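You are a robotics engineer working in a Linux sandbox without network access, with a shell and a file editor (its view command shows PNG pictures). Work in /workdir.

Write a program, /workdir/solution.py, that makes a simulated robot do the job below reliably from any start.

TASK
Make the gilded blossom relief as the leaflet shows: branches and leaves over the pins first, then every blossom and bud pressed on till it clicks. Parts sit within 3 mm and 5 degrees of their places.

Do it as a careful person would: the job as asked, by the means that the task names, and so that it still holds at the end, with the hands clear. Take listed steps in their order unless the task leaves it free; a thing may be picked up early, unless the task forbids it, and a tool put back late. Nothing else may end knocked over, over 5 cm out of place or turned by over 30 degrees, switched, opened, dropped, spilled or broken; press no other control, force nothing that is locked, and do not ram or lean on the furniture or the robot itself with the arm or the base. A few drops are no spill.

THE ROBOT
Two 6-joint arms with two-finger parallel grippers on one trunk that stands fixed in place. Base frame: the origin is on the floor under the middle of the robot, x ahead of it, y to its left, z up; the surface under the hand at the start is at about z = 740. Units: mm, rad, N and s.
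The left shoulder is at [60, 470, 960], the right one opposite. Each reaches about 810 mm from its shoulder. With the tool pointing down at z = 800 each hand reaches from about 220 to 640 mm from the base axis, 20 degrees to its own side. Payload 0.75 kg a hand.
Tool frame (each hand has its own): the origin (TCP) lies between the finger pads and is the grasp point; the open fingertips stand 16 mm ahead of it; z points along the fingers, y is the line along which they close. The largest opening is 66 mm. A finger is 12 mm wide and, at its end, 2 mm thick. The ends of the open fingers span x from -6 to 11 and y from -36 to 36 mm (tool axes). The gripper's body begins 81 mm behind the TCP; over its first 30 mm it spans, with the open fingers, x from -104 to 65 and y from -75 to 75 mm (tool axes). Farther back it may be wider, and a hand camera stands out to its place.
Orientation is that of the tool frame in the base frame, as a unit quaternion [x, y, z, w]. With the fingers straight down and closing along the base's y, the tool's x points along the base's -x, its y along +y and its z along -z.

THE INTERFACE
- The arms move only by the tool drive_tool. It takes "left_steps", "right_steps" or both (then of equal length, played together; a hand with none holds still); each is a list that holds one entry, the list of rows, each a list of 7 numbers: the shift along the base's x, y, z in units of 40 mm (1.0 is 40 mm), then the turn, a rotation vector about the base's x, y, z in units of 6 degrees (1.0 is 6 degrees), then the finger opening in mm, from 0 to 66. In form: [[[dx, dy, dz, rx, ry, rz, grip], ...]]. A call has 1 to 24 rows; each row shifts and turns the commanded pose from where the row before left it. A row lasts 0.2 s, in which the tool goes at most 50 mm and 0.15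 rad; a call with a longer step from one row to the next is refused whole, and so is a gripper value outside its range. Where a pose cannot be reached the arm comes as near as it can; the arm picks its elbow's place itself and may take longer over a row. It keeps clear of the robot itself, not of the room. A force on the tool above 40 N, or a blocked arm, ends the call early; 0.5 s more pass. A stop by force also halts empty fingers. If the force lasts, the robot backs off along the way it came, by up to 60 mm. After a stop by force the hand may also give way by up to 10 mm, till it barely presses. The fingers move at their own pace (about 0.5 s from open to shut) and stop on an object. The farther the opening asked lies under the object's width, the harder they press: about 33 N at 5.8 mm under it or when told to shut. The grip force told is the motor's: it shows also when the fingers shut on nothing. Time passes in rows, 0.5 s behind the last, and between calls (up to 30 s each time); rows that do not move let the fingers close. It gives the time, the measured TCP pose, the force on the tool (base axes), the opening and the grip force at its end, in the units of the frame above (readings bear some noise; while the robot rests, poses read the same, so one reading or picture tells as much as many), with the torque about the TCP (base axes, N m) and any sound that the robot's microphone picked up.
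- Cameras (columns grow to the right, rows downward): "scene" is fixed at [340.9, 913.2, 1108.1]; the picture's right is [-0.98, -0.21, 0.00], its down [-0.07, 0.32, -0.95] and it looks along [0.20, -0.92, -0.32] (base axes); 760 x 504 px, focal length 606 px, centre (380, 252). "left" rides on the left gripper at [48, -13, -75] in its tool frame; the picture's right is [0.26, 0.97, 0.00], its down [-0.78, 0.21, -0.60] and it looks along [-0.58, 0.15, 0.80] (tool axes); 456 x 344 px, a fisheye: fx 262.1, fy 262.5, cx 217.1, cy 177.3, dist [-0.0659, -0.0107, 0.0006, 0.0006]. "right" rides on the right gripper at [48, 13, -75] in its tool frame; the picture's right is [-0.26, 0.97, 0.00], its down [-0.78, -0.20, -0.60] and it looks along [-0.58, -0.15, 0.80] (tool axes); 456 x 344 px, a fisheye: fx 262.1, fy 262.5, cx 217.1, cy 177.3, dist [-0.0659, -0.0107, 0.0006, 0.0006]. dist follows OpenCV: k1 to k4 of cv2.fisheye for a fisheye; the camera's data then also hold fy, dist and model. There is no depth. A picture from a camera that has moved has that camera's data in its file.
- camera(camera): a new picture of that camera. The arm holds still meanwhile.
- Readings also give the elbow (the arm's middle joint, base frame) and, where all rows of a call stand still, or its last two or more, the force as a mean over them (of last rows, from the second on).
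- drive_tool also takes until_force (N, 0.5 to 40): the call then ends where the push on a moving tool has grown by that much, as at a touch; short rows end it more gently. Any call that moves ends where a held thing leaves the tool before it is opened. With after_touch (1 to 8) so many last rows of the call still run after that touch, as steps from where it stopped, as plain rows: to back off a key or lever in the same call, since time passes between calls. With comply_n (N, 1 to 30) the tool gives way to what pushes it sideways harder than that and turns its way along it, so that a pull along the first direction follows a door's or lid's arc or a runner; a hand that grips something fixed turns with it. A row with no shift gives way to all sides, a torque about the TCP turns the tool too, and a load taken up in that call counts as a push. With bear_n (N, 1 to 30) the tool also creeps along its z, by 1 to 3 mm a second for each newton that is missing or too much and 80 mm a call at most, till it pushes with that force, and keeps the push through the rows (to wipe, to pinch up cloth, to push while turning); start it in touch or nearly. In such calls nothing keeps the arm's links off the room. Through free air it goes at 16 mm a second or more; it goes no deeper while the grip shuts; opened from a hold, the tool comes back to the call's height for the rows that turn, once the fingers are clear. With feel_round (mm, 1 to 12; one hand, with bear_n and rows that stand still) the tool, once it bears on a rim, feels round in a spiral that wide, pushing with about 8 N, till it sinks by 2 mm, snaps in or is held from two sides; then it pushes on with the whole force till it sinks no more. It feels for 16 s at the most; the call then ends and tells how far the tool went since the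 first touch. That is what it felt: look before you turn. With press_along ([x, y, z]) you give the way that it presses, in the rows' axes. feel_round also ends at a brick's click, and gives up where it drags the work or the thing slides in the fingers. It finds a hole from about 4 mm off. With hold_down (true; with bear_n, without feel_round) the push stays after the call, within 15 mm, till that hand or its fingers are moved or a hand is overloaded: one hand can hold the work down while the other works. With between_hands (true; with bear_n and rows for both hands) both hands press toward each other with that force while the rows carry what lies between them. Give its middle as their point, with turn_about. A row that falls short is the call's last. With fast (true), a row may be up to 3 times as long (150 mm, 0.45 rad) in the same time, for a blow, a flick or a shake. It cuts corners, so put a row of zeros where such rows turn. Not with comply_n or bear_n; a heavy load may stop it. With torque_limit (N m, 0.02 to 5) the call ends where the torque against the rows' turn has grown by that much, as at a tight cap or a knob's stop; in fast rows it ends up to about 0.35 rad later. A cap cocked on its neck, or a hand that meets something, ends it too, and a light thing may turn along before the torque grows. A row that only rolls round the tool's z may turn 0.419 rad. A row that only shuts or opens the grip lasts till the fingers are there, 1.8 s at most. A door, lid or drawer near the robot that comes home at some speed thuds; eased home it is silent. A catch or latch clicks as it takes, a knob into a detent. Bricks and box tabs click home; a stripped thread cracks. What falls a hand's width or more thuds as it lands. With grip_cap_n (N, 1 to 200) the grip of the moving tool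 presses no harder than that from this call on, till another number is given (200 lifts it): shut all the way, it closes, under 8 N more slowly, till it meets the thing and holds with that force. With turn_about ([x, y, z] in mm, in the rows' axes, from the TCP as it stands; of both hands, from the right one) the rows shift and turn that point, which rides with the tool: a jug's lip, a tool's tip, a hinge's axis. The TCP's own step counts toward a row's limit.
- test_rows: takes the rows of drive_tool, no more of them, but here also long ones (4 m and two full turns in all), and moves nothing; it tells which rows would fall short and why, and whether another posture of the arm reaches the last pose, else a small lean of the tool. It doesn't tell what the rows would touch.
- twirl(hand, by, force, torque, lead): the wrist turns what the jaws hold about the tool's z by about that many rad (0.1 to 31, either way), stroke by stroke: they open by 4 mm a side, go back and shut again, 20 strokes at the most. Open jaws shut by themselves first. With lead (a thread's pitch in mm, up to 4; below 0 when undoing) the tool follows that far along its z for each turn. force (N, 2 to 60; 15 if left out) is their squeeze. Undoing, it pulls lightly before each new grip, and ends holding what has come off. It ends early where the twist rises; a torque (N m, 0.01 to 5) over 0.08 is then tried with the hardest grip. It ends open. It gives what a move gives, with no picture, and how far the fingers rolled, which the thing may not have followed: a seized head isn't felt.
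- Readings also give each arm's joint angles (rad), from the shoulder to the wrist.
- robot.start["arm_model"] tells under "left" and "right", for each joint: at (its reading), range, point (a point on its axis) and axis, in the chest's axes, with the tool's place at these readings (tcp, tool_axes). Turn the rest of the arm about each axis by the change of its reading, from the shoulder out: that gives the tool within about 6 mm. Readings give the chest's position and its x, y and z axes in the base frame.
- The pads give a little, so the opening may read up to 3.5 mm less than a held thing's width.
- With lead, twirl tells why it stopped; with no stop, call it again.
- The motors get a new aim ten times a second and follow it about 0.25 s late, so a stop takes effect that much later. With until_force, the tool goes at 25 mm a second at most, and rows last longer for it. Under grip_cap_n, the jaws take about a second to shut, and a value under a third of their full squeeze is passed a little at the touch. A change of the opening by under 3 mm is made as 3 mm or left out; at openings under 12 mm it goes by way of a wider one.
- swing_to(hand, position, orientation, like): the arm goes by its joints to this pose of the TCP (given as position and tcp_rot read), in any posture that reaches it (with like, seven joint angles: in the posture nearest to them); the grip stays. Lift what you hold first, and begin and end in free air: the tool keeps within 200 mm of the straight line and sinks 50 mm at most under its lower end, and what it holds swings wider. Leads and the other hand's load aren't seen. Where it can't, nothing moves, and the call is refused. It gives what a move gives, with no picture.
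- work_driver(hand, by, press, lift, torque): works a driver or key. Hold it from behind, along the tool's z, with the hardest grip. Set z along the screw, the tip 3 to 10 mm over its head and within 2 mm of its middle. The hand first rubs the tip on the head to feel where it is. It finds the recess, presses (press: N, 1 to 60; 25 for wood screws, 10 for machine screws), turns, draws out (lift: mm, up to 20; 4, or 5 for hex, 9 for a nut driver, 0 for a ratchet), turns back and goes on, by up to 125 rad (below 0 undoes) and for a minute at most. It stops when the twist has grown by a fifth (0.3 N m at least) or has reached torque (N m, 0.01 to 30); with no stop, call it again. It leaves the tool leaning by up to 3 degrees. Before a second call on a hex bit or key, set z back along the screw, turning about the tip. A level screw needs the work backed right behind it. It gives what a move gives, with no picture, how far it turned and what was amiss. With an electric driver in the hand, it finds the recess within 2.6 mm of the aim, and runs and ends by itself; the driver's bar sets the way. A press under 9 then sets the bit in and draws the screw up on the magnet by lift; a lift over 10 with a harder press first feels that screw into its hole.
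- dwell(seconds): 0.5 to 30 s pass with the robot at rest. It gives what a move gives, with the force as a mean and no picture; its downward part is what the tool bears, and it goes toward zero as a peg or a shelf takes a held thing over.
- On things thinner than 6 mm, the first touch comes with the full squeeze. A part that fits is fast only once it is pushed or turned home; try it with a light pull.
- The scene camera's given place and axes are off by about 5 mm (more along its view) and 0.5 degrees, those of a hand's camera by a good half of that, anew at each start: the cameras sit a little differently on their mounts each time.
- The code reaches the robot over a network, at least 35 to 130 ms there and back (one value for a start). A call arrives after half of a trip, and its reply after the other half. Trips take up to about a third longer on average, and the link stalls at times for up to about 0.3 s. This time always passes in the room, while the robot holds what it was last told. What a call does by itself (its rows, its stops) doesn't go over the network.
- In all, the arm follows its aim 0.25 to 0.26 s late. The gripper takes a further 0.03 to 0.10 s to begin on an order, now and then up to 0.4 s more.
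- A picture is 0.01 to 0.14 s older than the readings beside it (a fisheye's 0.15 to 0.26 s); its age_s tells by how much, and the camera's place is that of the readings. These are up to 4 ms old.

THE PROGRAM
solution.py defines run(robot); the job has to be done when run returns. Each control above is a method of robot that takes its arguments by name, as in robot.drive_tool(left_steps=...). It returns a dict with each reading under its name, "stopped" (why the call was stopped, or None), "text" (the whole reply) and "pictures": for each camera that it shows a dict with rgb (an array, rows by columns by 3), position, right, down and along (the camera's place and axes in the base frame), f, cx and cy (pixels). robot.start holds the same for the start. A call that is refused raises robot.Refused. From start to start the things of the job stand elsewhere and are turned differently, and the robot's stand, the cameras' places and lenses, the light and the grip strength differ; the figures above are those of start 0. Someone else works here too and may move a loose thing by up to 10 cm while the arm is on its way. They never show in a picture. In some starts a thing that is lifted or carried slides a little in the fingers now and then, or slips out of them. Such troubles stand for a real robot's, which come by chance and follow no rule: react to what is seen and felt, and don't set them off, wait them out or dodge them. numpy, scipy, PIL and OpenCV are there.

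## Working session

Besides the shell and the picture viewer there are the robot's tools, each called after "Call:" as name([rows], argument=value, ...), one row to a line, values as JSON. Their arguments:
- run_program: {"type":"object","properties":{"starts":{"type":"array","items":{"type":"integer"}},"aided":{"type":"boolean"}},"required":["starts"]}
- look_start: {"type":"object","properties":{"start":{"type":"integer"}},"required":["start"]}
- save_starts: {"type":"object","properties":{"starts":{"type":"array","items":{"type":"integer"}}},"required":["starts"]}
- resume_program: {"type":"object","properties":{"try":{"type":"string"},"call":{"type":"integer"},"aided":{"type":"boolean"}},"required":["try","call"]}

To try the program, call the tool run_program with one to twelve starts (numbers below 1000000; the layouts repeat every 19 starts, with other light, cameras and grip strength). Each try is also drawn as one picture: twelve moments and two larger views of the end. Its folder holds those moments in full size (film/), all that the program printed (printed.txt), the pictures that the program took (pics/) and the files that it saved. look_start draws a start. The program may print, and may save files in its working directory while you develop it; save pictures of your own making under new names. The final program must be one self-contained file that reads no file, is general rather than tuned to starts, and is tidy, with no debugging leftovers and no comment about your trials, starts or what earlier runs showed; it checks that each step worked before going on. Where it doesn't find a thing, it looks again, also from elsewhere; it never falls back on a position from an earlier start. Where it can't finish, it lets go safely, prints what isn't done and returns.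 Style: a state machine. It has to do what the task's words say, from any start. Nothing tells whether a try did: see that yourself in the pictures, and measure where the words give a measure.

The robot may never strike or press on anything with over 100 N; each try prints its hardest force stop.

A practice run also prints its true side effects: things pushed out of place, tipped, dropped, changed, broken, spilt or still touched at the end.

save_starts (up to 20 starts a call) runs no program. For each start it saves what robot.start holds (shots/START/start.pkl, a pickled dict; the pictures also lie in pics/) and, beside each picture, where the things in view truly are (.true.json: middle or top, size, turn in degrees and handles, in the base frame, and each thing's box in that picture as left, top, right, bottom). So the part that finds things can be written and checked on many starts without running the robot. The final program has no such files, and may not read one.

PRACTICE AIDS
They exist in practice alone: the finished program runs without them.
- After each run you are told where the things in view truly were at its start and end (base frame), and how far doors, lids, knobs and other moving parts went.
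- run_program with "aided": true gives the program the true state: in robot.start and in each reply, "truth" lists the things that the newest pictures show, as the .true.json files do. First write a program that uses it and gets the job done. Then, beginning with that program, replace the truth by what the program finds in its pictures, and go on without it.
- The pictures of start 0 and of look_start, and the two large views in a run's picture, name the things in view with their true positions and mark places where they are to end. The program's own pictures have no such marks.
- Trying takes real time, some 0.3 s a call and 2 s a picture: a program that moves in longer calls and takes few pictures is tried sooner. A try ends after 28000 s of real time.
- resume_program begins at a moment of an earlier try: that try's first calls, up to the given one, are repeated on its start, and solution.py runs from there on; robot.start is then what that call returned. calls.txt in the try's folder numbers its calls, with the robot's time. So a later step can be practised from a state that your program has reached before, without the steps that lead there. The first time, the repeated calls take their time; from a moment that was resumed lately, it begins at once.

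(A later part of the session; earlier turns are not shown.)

Call:
run_program(starts=[14,15,16,17,18,19,21,23,27,28], aided=true)

```text
start 14: the program ran to its end; ended at 950 s after 533 calls; force stops 0; side effects: none; picture: runs/025_start14/film.png
truly, at the start (base frame, mm): gilded panel middle [493.0, 13.0, 758.0], turned -94.0 degrees; thick branch middle [391.0, 280.0, 744.0], turned -111.0 degrees; long branch middle [586.0, 327.0, 744.0], turned -99.0 degrees; forked branch middle [570.0, 452.0, 744.0], turned -86.0 degrees; bent branch middle [536.0, 294.0, 744.0], turned -72.0 degrees; leaf rosette middle [655.0, 188.0, 744.0], turned -75.0 degrees; leaf rosette middle [728.0, 256.0, 744.0], turned -54.0 degrees; leaf rosette middle [727.0, 337.0, 744.0], turned -43.0 degrees; white blossom middle [372.0, -194.0, 747.0], turned -120.0 degrees; white blossom middle [509.0, -275.0, 747.0], turned -41.0 degrees; white blossom middle [666.0, -312.0, 747.0], turned -8.0 degrees; white blossom middle [379.0, -291.0, 747.0], turned -10.0 degrees; white blossom middle [651.0, -190.0, 747.0], turned 6.0 degrees; pink blossom middle [443.0, -239.0, 747.0], turned 69.0 degrees; pink blossom middle [439.0, -299.0, 747.0], turned 81.0 degrees; pink blossom middle [669.0, -104.0, 747.0], turned 137.0 degrees
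truly, at the end (base frame, mm): gilded panel middle [352.0, -34.0, 758.0], turned -91.0 degrees; thick branch middle [261.0, 469.0, 753.0], turned -27.0 degrees; long branch middle [407.0, 439.0, 744.0], turned 124.0 degrees; forked branch middle [242.0, 409.0, 744.0], turned -102.0 degrees; bent branch middle [207.0, 392.0, 752.0], turned 90.0 degrees; leaf rosette middle [355.0, 515.0, 744.0], turned 50.0 degrees; leaf rosette middle [456.0, 262.0, 744.0], turned 42.0 degrees; leaf rosette middle [313.0, 587.0, 744.0], turned -90.0 degrees; white blossom middle [514.0, -347.0, 747.0], turned -147.0 degrees; white blossom middle [509.0, -275.0, 747.0], turned -41.0 degrees; white blossom middle [314.0, -544.0, 750.0], turned -163.0 degrees; white blossom middle [379.0, -291.0, 747.0], turned -10.0 degrees; white blossom middle [282.0, -372.0, 747.0], turned -44.0 degrees; pink blossom middle [443.0, -239.0, 747.0], turned 69.0 degrees; pink blossom middle [432.0, -447.0, 747.0], turned 5.0 degrees; pink blossom middle [474.0, -406.0, 747.0], turned -173.0 degrees
calls 533 views 111 clock 949.7 cpu 66 wall 801

start 15: the program ran to its end; ended at 1250 s after 860 calls; force stops 0; side effects: none; picture: runs/025_start15/film.png
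truly, at the start (base frame, mm): gilded panel middle [539.0, 13.0, 758.0], turned -88.0 degrees; thick branch middle [327.0, 253.0, 744.0], turned -98.0 degrees; long branch middle [629.0, 347.0, 744.0], turned -98.0 degrees; forked branch middle [379.0, 449.0, 744.0], turned -62.0 degrees; bent branch middle [484.0, 282.0, 744.0], turned -100.0 degrees; leaf rosette middle [672.0, 208.0, 744.0], turned -73.0 degrees; leaf rosette middle [725.0, 273.0, 744.0], turned -33.0 degrees; leaf rosette middle [586.0, 253.0, 744.0], turned -50.0 degrees; white blossom middle [453.0, -181.0, 747.0], turned -101.0 degrees; white blossom middle [511.0, -254.0, 747.0], turned -47.0 degrees; white blossom middle [644.0, -343.0, 747.0], turned -36.0 degrees; white blossom middle [375.0, -384.0, 747.0], turned 12.0 degrees; white blossom middle [642.0, -216.0, 747.0], turned 15.0 degrees; pink blossom middle [362.0, -279.0, 747.0], turned 92.0 degrees; pink blossom middle [493.0, -350.0, 747.0], turned 100.0 degrees; pink blossom middle [580.0, -193.0, 747.0], turned 114.0 degrees
truly, at the end (base frame, mm): gilded panel middle [354.0, -37.0, 758.0], turned -94.0 degrees; thick branch middle [300.0, 48.0, 764.0], turned -94.0 degrees; long branch middle [388.0, -103.0, 764.0], turned -95.0 degrees; forked branch middle [385.0, 39.0, 764.0], turned -94.0 degrees; bent branch middle [308.0, -94.0, 764.0], turned -93.0 degrees; leaf rosette middle [416.0, -22.0, 764.0], turned -94.0 degrees; leaf rosette middle [348.0, -122.0, 764.0], turned -153.0 degrees; leaf rosette middle [270.0, 9.0, 764.0], turned -94.0 degrees; white blossom middle [509.0, 323.0, 750.0], turned 60.0 degrees; white blossom middle [334.0, 34.0, 770.0], turned -100.0 degrees; white blossom middle [263.0,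 -229.0, 747.0], turned 118.0 degrees; white blossom middle [279.0, -101.0, 767.0], turned 13.0 degrees; pink blossom middle [355.0, -81.0, 767.0], turned -16.0 degrees; pink blossom middle [308.0, -450.0, 747.0], turned 110.0 degrees; pink blossom middle [353.0, -471.0, 750.0], turned 24.0 degrees; red bud middle [227.0, -393.0, 748.0], turned 94.0 degrees
calls 860 views 158 clock 1249.5 cpu 84 wall 1125

start 16: the program ran to its end; ended at 965 s after 598 calls; force stops 0; side effects: relief white2 on the floor; picture: runs/025_start16/film.png
truly, at the start (base frame, mm): gilded panel middle [505.0, 29.0, 758.0], turned -82.0 degrees; thick branch middle [400.0, 293.0, 744.0], turned -112.0 degrees; long branch middle [646.0, 325.0, 744.0], turned -109.0 degrees; forked branch middle [381.0, 477.0, 744.0], turned -88.0 degrees; bent branch middle [527.0, 294.0, 744.0], turned -93.0 degrees; leaf rosette middle [678.0, 156.0, 744.0], turned -73.0 degrees; leaf rosette middle [702.0, 255.0, 744.0], turned -90.0 degrees; leaf rosette middle [735.0, 374.0, 744.0], turned -33.0 degrees; white blossom middle [327.0, -88.0, 747.0], turned -110.0 degrees; white blossom middle [430.0, -204.0, 747.0], turned -56.0 degrees; white blossom middle [607.0, -304.0, 747.0], turned -35.0 degrees; white blossom middle [322.0, -378.0, 747.0], turned 16.0 degrees; white blossom middle [682.0, -172.0, 747.0], turned 62.0 degrees; pink blossom middle [390.0, -277.0, 747.0], turned 83.0 degrees; pink blossom middle [503.0, -256.0, 747.0], turned 110.0 degrees; pink blossom middle [575.0, -173.0, 747.0], turned 136.0 degrees
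truly, at the end (base frame, mm): 
calls 598 views 119 clock 964.6 cpu 69 wall 832

start 17: the program ran to its end; ended at 1343 s after 898 calls; force stops 0; side effects: none; picture: runs/025_start17/film.png
truly, at the start (base frame, mm): gilded panel middle [554.0, 19.0, 758.0], turned -85.0 degrees; thick branch middle [341.0, 248.0, 744.0], turned -106.0 degrees; long branch middle [613.0, 306.0, 744.0], turned -105.0 degrees; forked branch middle [391.0, 416.0, 744.0], turned -66.0 degrees; bent branch middle [515.0, 297.0, 744.0], turned -94.0 degrees; leaf rosette middle [695.0, 225.0, 744.0], turned -101.0 degrees; leaf rosette middle [712.0, 287.0, 744.0], turned -76.0 degrees; leaf rosette middle [741.0, 372.0, 744.0], turned -53.0 degrees; white blossom middle [400.0, -158.0, 747.0], turned -91.0 degrees; white blossom middle [503.0, -257.0, 747.0], turned -49.0 degrees; white blossom middle [650.0, -294.0, 747.0], turned -58.0 degrees; white blossom middle [416.0, -332.0, 747.0], turned 12.0 degrees; white blossom middle [673.0, -199.0, 747.0], turned 45.0 degrees; pink blossom middle [333.0, -230.0, 747.0], turned 89.0 degrees; pink blossom middle [508.0, -321.0, 747.0], turned 66.0 degrees; pink blossom middle [598.0, -180.0, 747.0], turned 102.0 degrees
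truly, at the end (base frame, mm): gilded panel middle [353.0, -32.0, 758.0], turned -93.0 degrees; thick branch middle [297.0, 52.0, 764.0], turned -92.0 degrees; long branch middle [390.0, -97.0, 764.0], turned -93.0 degrees; forked branch middle [383.0, 44.0, 764.0], turned -93.0 degrees; bent branch middle [309.0, -90.0, 764.0], turned -92.0 degrees; leaf rosette middle [415.0, -15.0, 764.0], turned -152.0 degrees; leaf rosette middle [268.0, 12.0, 764.0], turned -152.0 degrees; leaf rosette middle [350.0, -117.0, 764.0], turned -152.0 degrees; white blossom middle [205.0, -367.0, 750.0], turned 134.0 degrees; white blossom middle [275.0, -167.0, 767.0], turned -99.0 degrees; white blossom middle [280.0, -523.0, 750.0], turned -120.0 degrees; white blossom middle [330.0, -410.0, 747.0], turned -89.0 degrees; white blossom middle [367.0, -205.0, 747.0], turned 144.0 degrees; pink blossom middle [328.0, -246.0, 747.0], turned -4.0 degrees; pink blossom middle [348.0, -270.0, 747.0], turned 74.0 degrees; pink blossom middle [440.0, -462.0, 747.0], turned 148.0 degrees
calls 898 views 164 clock 1342.6 cpu 75 wall 1193

start 18: the program ran to its end; ended at 1721 s after 1172 calls; force stops 0; side effects: none; picture: runs/025_start18/film.png
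truly, at the start (base frame, mm): gilded panel middle [486.0, 1.0, 758.0], turned -87.0 degrees; thick branch middle [412.0, 289.0, 744.0], turned -144.0 degrees; long branch middle [604.0, 288.0, 744.0], turned -132.0 degrees; forked branch middle [376.0, 452.0, 744.0], turned -114.0 degrees; bent branch middle [565.0, 343.0, 744.0], turned -114.0 degrees; leaf rosette middle [708.0, 176.0, 744.0], turned -115.0 degrees; leaf rosette middle [695.0, 292.0, 744.0], turned -58.0 degrees; leaf rosette middle [701.0, 392.0, 744.0], turned -79.0 degrees; white blossom middle [331.0, -71.0, 747.0], turned -75.0 degrees; white blossom middle [516.0, -256.0, 747.0], turned -68.0 degrees; white blossom middle [630.0, -292.0, 747.0], turned -35.0 degrees; white blossom middle [344.0, -417.0, 747.0], turned -4.0 degrees; white blossom middle [638.0, -206.0, 747.0], turned 20.0 degrees; pink blossom middle [453.0, -284.0, 747.0], turned 92.0 degrees; pink blossom middle [401.0, -259.0, 747.0], turned 90.0 degrees; pink blossom middle [647.0, -127.0, 747.0], turned 110.0 degrees
truly, at the end (base frame, mm): gilded panel middle [366.0, -34.0, 758.0], turned -90.0 degrees; thick branch middle [306.0, 48.0, 764.0], turned -90.0 degrees; long branch middle [405.0, -97.0, 764.0], turned -90.0 degrees; forked branch middle [393.0, 44.0, 764.0], turned -90.0 degrees; bent branch middle [324.0, -94.0, 764.0], turned -90.0 degrees; leaf rosette middle [365.0, -119.0, 764.0], turned 151.0 degrees; leaf rosette middle [426.0, -14.0, 764.0], turned -90.0 degrees; leaf rosette middle [279.0, 7.0, 764.0], turned 150.0 degrees; white blossom middle [322.0, -403.0, 747.0], turned -138.0 degrees; white blossom middle [527.0, -482.0, 747.0], turned 3.0 degrees; white blossom middle [377.0,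 75.0, 770.0], turned 11.0 degrees; white blossom middle [333.0, -310.0, 747.0], turned 168.0 degrees; white blossom middle [340.0, -216.0, 750.0], turned -41.0 degrees; pink blossom middle [378.0, -453.0, 747.0], turned 35.0 degrees; pink blossom middle [414.0, -149.0, 767.0], turned -37.0 degrees; pink blossom middle [365.0, -87.0, 767.0], turned 62.0 degrees
calls 1172 views 208 clock 1720.9 cpu 170 wall 1555

start 19: the program ran to its end; ended at 1322 s after 895 calls; force stops 0; side effects: none; picture: runs/025_start19/film.png
truly, at the start (base frame, mm): gilded panel middle [536.0, -75.0, 758.0], turned -91.0 degrees; thick branch middle [387.0, 198.0, 744.0], turned -126.0 degrees; long branch middle [606.0, 191.0, 744.0], turned -132.0 degrees; forked branch middle [356.0, 370.0, 744.0], turned -98.0 degrees; bent branch middle [528.0, 211.0, 744.0], turned -83.0 degrees; leaf rosette middle [620.0, 125.0, 744.0], turned -111.0 degrees; leaf rosette middle [696.0, 197.0, 744.0], turned -66.0 degrees; leaf rosette middle [710.0, 306.0, 744.0], turned 0.0 degrees; white blossom middle [366.0, -298.0, 747.0], turned -85.0 degrees; white blossom middle [505.0, -373.0, 747.0], turned -57.0 degrees; white blossom middle [579.0, -425.0, 747.0], turned -44.0 degrees; white blossom middle [502.0, -548.0, 747.0], turned -11.0 degrees; white blossom middle [736.0, -284.0, 747.0], turned 12.0 degrees; pink blossom middle [442.0, -322.0, 747.0], turned 53.0 degrees; pink blossom middle [395.0, -411.0, 747.0], turned 94.0 degrees; pink blossom middle [614.0, -294.0, 747.0], turned 122.0 degrees
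truly, at the end (base frame, mm): gilded panel middle [542.0, -75.0, 758.0], turned -90.0 degrees; thick branch middle [481.0, 7.0, 764.0], turned -90.0 degrees; long branch middle [579.0, -138.0, 764.0], turned -90.0 degrees; forked branch middle [567.0, 3.0, 764.0], turned -90.0 degrees; bent branch middle [499.0, -135.0, 764.0], turned -90.0 degrees; leaf rosette middle [601.0, -55.0, 764.0], turned -151.0 degrees; leaf rosette middle [471.0, 515.0, 757.0], turned 31.0 degrees; leaf rosette middle [454.0, -34.0, 764.0], turned -91.0 degrees; white blossom middle [366.0, -298.0, 747.0], turned -85.0 degrees; white blossom middle [505.0, -373.0, 747.0], turned -57.0 degrees; white blossom middle [579.0, -425.0, 747.0], turned -44.0 degrees; white blossom middle [502.0, -548.0, 747.0], turned -11.0 degrees; white blossom middle [736.0, -284.0, 747.0], turned 12.0 degrees; pink blossom middle [442.0, -322.0, 747.0], turned 53.0 degrees; pink blossom middle [395.0, -411.0, 747.0], turned 94.0 degrees; pink blossom middle [614.0, -294.0, 747.0], turned 122.0 degrees
Not done, as too many tries in a row went wrong: leaf rosette at (85, 0), bud at (-20, 60), bud at (85, 0), bud at (-40, -87), pink blossom at (-125, 36), pink blossom at (-88, -5), pink blossom at (20, 8), pink blossom at (30, 85), pink blossom at (90, -50), white blossom at (-105, -70), white blossom at (-75, 55), white blossom at (-45, -35), white blossom at (25, -55), white blossom at (75, 50).
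calls 895 views 138 clock 1322.3 cpu 139 wall 1323

start 21: the program ran to its end; ended at 1619 s after 1105 calls; force stops 0; side effects: relief pink5 on the floor; picture: runs/025_start21/film.png
truly, at the start (base frame, mm): gilded panel middle [550.0, 16.0, 758.0], turned -92.0 degrees; thick branch middle [382.0, 278.0, 744.0], turned -149.0 degrees; long branch middle [622.0, 291.0, 744.0], turned -122.0 degrees; forked branch middle [441.0, 474.0, 744.0], turned -101.0 degrees; bent branch middle [510.0, 308.0, 744.0], turned -85.0 degrees; leaf rosette middle [696.0, 214.0, 744.0], turned -89.0 degrees; leaf rosette middle [686.0, 289.0, 744.0], turned -63.0 degrees; leaf rosette middle [680.0, 388.0, 744.0], turned -32.0 degrees; white blossom middle [355.0, -162.0, 747.0], turned -67.0 degrees; white blossom middle [447.0, -190.0, 747.0], turned -29.0 degrees; white blossom middle [502.0, -255.0, 747.0], turned -4.0 degrees; white blossom middle [428.0, -422.0, 747.0], turned -25.0 degrees; white blossom middle [642.0, -221.0, 747.0], turned 20.0 degrees; pink blossom middle [440.0, -249.0, 747.0], turned 65.0 degrees; pink blossom middle [564.0, -309.0, 747.0], turned 107.0 degrees; pink blossom middle [576.0, -219.0, 747.0], turned 109.0 degrees
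truly, at the end (base frame, mm): gilded panel middle [358.0, -27.0, 758.0], turned -87.0 degrees; thick branch middle [293.0, 50.0, 764.0], turned -86.0 degrees; long branch middle [400.0, -87.0, 764.0], turned -87.0 degrees; forked branch middle [379.0, 52.0, 764.0], turned -87.0 degrees; bent branch middle [319.0, -89.0, 764.0], turned -86.0 degrees; leaf rosette middle [362.0, -112.0, 764.0], turned -148.0 degrees; leaf rosette middle [416.0, -3.0, 764.0], turned -147.0 degrees; leaf rosette middle [268.0, 9.0, 764.0], turned -146.0 degrees; white blossom middle [391.0, -98.0, 777.0], turned -144.0 degrees; white blossom middle [457.0, -215.0, 747.0], turned 149.0 degrees; white blossom middle [299.0, -155.0, 767.0], turned 161.0 degrees; white blossom middle [371.0, -165.0, 767.0], turned 140.0 degrees; pink blossom middle [378.0, -79.0, 770.0], turned -127.0 degrees; pink blossom middle [331.0, -83.0, 771.0], turned -115.0 degrees; pink blossom middle [241.0, -352.0, 750.0], turned -9.0 degrees; pink blossom middle [433.0, -478.0, 747.0], turned 174.0 degrees
calls 1105 views 197 clock 1619.4 cpu 136 wall 1445

start 23: the program ran to its end; ended at 1172 s after 864 calls; force stops 0; side effects: none; picture: runs/025_start23/film.png
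truly, at the start (base frame, mm): gilded panel middle [496.0, 16.0, 758.0], turned -96.0 degrees; thick branch middle [407.0, 276.0, 744.0], turned -118.0 degrees; long branch middle [623.0, 295.0, 744.0], turned -136.0 degrees; forked branch middle [408.0, 445.0, 744.0], turned -94.0 degrees; bent branch middle [582.0, 341.0, 744.0], turned -101.0 degrees; leaf rosette middle [660.0, 167.0, 744.0], turned -67.0 degrees; leaf rosette middle [675.0, 239.0, 744.0], turned -73.0 degrees; leaf rosette middle [709.0, 382.0, 744.0], turned -25.0 degrees; white blossom middle [449.0, -183.0, 747.0], turned -91.0 degrees; white blossom middle [512.0, -266.0, 747.0], turned -64.0 degrees; white blossom middle [656.0, -364.0, 747.0], turned -33.0 degrees; white blossom middle [329.0, -276.0, 747.0], turned 10.0 degrees; white blossom middle [574.0, -262.0, 747.0], turned 33.0 degrees; pink blossom middle [449.0, -246.0, 747.0], turned 36.0 degrees; pink blossom middle [562.0, -341.0, 747.0], turned 79.0 degrees; pink blossom middle [647.0, -185.0, 747.0], turned 128.0 degrees
truly, at the end (base frame, mm): gilded panel middle [358.0, -28.0, 758.0], turned -90.0 degrees; thick branch middle [298.0, 53.0, 764.0], turned -89.0 degrees; long branch middle [396.0, -90.0, 764.0], turned -90.0 degrees; forked branch middle [385.0, 50.0, 764.0], turned -90.0 degrees; bent branch middle [315.0, -87.0, 764.0], turned -90.0 degrees; leaf rosette middle [357.0, -113.0, 764.0], turned -151.0 degrees; leaf rosette middle [418.0, -8.0, 764.0], turned -151.0 degrees; leaf rosette middle [271.0, 13.0, 764.0], turned -150.0 degrees; white blossom middle [351.0, -148.0, 767.0], turned -80.0 degrees; white blossom middle [656.0, -364.0, 747.0], turned -33.0 degrees; white blossom middle [663.0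, -389.0, 756.0], turned -169.0 degrees; white blossom middle [308.0, -448.0, 747.0], turned 141.0 degrees; pink blossom middle [364.0, -389.0, 750.0], turned -156.0 degrees; pink blossom middle [341.0, -15.0, 773.0], turned 147.0 degrees; pink blossom middle [297.0, -132.0, 767.0], turned -126.0 degrees; pink blossom middle [303.0, -245.0, 747.0], turned 135.0 degrees
calls 864 views 154 clock 1172.0 cpu 67 wall 1078

start 27: the program ran to its end; ended at 1181 s after 840 calls; force stops 0; side effects: none; picture: runs/025_start27/film.png
truly, at the start (base frame, mm): gilded panel middle [491.0, 0.0, 758.0], turned -93.0 degrees; thick branch middle [329.0, 292.0, 744.0], turned -143.0 degrees; long branch middle [610.0, 270.0, 744.0], turned -144.0 degrees; forked branch middle [469.0, 462.0, 744.0], turned -82.0 degrees; bent branch middle [476.0, 279.0, 744.0], turned -108.0 degrees; leaf rosette middle [676.0, 185.0, 744.0], turned -78.0 degrees; leaf rosette middle [707.0, 294.0, 744.0], turned -87.0 degrees; leaf rosette middle [644.0, 376.0, 744.0], turned -64.0 degrees; white blossom middle [318.0, -85.0, 747.0], turned -74.0 degrees; white blossom middle [512.0, -266.0, 747.0], turned -48.0 degrees; white blossom middle [683.0, -340.0, 747.0], turned -23.0 degrees; white blossom middle [311.0, -294.0, 747.0], turned 13.0 degrees; white blossom middle [652.0, -134.0, 747.0], turned 8.0 degrees; pink blossom middle [449.0, -255.0, 747.0], turned 94.0 degrees; pink blossom middle [460.0, -356.0, 747.0], turned 73.0 degrees; pink blossom middle [612.0, -205.0, 747.0], turned 105.0 degrees
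truly, at the end (base frame, mm): gilded panel middle [379.0, -34.0, 758.0], turned -95.0 degrees; thick branch middle [326.0, 53.0, 764.0], turned -95.0 degrees; long branch middle [411.0, -100.0, 764.0], turned -96.0 degrees; forked branch middle [412.0, 41.0, 764.0], turned -96.0 degrees; bent branch middle [331.0, -90.0, 764.0], turned -96.0 degrees; leaf rosette middle [371.0, -118.0, 764.0], turned -154.0 degrees; leaf rosette middle [441.0, -20.0, 764.0], turned -95.0 degrees; leaf rosette middle [295.0, 14.0, 764.0], turned -95.0 degrees; white blossom middle [354.0, -94.0, 767.0], turned -91.0 degrees; white blossom middle [290.0, -193.0, 750.0], turned 77.0 degrees; white blossom middle [411.0, -238.0, 747.0], turned -37.0 degrees; white blossom middle [311.0, -293.0, 750.0], turned 7.0 degrees; white blossom middle [371.0, -73.0, 771.0], turned -41.0 degrees; pink blossom middle [400.0, -477.0, 747.0], turned 135.0 degrees; pink blossom middle [291.0, -57.0, 767.0], turned -53.0 degrees; pink blossom middle [336.0, -435.0, 747.0], turned -41.0 degrees
calls 840 views 163 clock 1180.5 cpu 83 wall 1085

start 28: the program ran to its end; ended at 859 s after 648 calls; force stops 0; side effects: none; picture: runs/025_start28/film.png
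truly, at the start (base frame, mm): gilded panel middle [494.0, 41.0, 758.0], turned -95.0 degrees; thick branch middle [314.0, 287.0, 744.0], turned -86.0 degrees; long branch middle [641.0, 328.0, 744.0], turned -108.0 degrees; forked branch middle [444.0, 442.0, 744.0], turned -90.0 degrees; bent branch middle [478.0, 300.0, 744.0], turned -103.0 degrees; leaf rosette middle [677.0, 177.0, 744.0], turned -80.0 degrees; leaf rosette middle [696.0, 241.0, 744.0], turned -37.0 degrees; leaf rosette middle [728.0, 326.0, 744.0], turned -71.0 degrees; white blossom middle [325.0, -106.0, 747.0], turned -75.0 degrees; white blossom middle [425.0, -167.0, 747.0], turned -39.0 degrees; white blossom middle [629.0, -312.0, 747.0], turned -54.0 degrees; white blossom middle [466.0, -403.0, 747.0], turned 7.0 degrees; white blossom middle [655.0, -149.0, 747.0], turned 25.0 degrees; pink blossom middle [459.0, -293.0, 747.0], turned 103.0 degrees; pink blossom middle [551.0, -256.0, 747.0], turned 94.0 degrees; pink blossom middle [575.0, -172.0, 747.0], turned 127.0 degrees
truly, at the end (base frame, mm): gilded panel middle [424.0, -16.0, 758.0], turned -90.0 degrees; thick branch middle [364.0, 65.0, 764.0], turned -90.0 degrees; long branch middle [462.0, -79.0, 764.0], turned -90.0 degrees; forked branch middle [450.0, 62.0, 764.0], turned -90.0 degrees; leaf rosette middle [748.0, 256.0, 744.0], turned -38.0 degrees; white blossom middle [507.0, -476.0, 747.0], turned -129.0 degrees; white blossom middle [506.0, -551.0, 747.0], turned -89.0 degrees; white blossom middle [629.0, -312.0, 747.0], turned -54.0 degrees; white blossom middle [466.0, -403.0, 747.0], turned 7.0 degrees; white blossom middle [655.0, -149.0, 747.0], turned 25.0 degrees; pink blossom middle [459.0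, -293.0, 747.0], turned 103.0 degrees; pink blossom middle [551.0, -256.0, 747.0], turned 94.0 degrees; pink blossom middle [575.0, -172.0, 747.0], turned 127.0 degrees; pink blossom middle [545.0, -358.0, 747.0], turned -174.0 degrees; pink blossom middle [440.0, -228.0, 747.0], turned 164.0 degrees; red bud middle [379.0, -223.0, 749.0], turned -153.0 degrees
Not done, as too many tries in a row went wrong: leaf rosette at (85, 0), bud at (-20, 60), bud at (85, 0), bud at (-40, -87), pink blossom at (-125, 36), pink blossom at (-88, -5), pink blossom at (20, 8), pink blossom at (30, 85), pink blossom at (90, -50), white blossom at (-105, -70), white blossom at (-75, 55), white blossom at (-45, -35), white blossom at (25, -55), white blossom at (75, 50).
calls 648 views 119 clock 858.6 cpu 62 wall 828
```

```bash
cd /workdir; ls; ls dev; wc -l dev/src/*; ls runs | tail -30
```

```text
dev
pics
runs
shots
solution.py
start0
__pycache__
a.png
b.png
ba.py
ba2.py
build.py
cases.py
data0.pkl
data0.py
dbg.py
drops.py
e1.py
ed.py
ev
ex.py
ex2.py
fing.py
fing2.py
fit0.pkl
fit0.py
fit1.pkl
fit1.py
fit2.py
geo.py
good_022.py
kin0.py
leaf.py
leaf2.py
leaflet0.png
leaflet1.png
leaflet10.png
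leaflet11.png
leaflet12.png
leaflet13.png
leaflet14.png
leaflet15.png
leaflet16.png
leaflet17.png
leaflet18.png
leaflet2.png
leaflet3.png
leaflet4.png
leaflet5.png
leaflet6.png
leaflet7.png
leaflet8.png
leaflet9.png
lint.py
m0.png
m1.png
m2.png
m3.png
m4.png
mont.py
off.py
ortho.py
p1.py
p2.py
p3.py
parts.py
parts2.py
plot.py
rec.py
ref.png
relief.py
replay.py
sm.py
sol_trace.py
src
src_023
src_mid
stiff.py
stiff2.py
t1.py
t2.py
t3.py
t4.py
t5.py
t6.py
t7.py
t8.py
t9.py
tr
tracer.py
truth.py
u1.py
u2.py
u3.pkl
u3.py
u4.py
u5.pkl
u5.py
u6.py
u7.py
vis0.py
vis1.py
xlib.py
  100 dev/src/a_geometry.py
  219 dev/src/b_shapes.py
  195 dev/src/c_vision.py
  176 dev/src/d_arm.py
  309 dev/src/e_scene.py
  375 dev/src/f_plan.py
  562 dev/src/g_job.py
 1936 total
023_start0
023_start1
023_start10
023_start11
023_start12
023_start13
023_start2
023_start4
023_start5
023_start6
023_start7
023_start9
024_start0
024_start1
024_start10
024_start11
024_start3
024_start5
024_start6
024_start7
025_start14
025_start15
025_start16
025_start17
025_start18
025_start19
025_start21
025_start23
025_start27
025_start28
```

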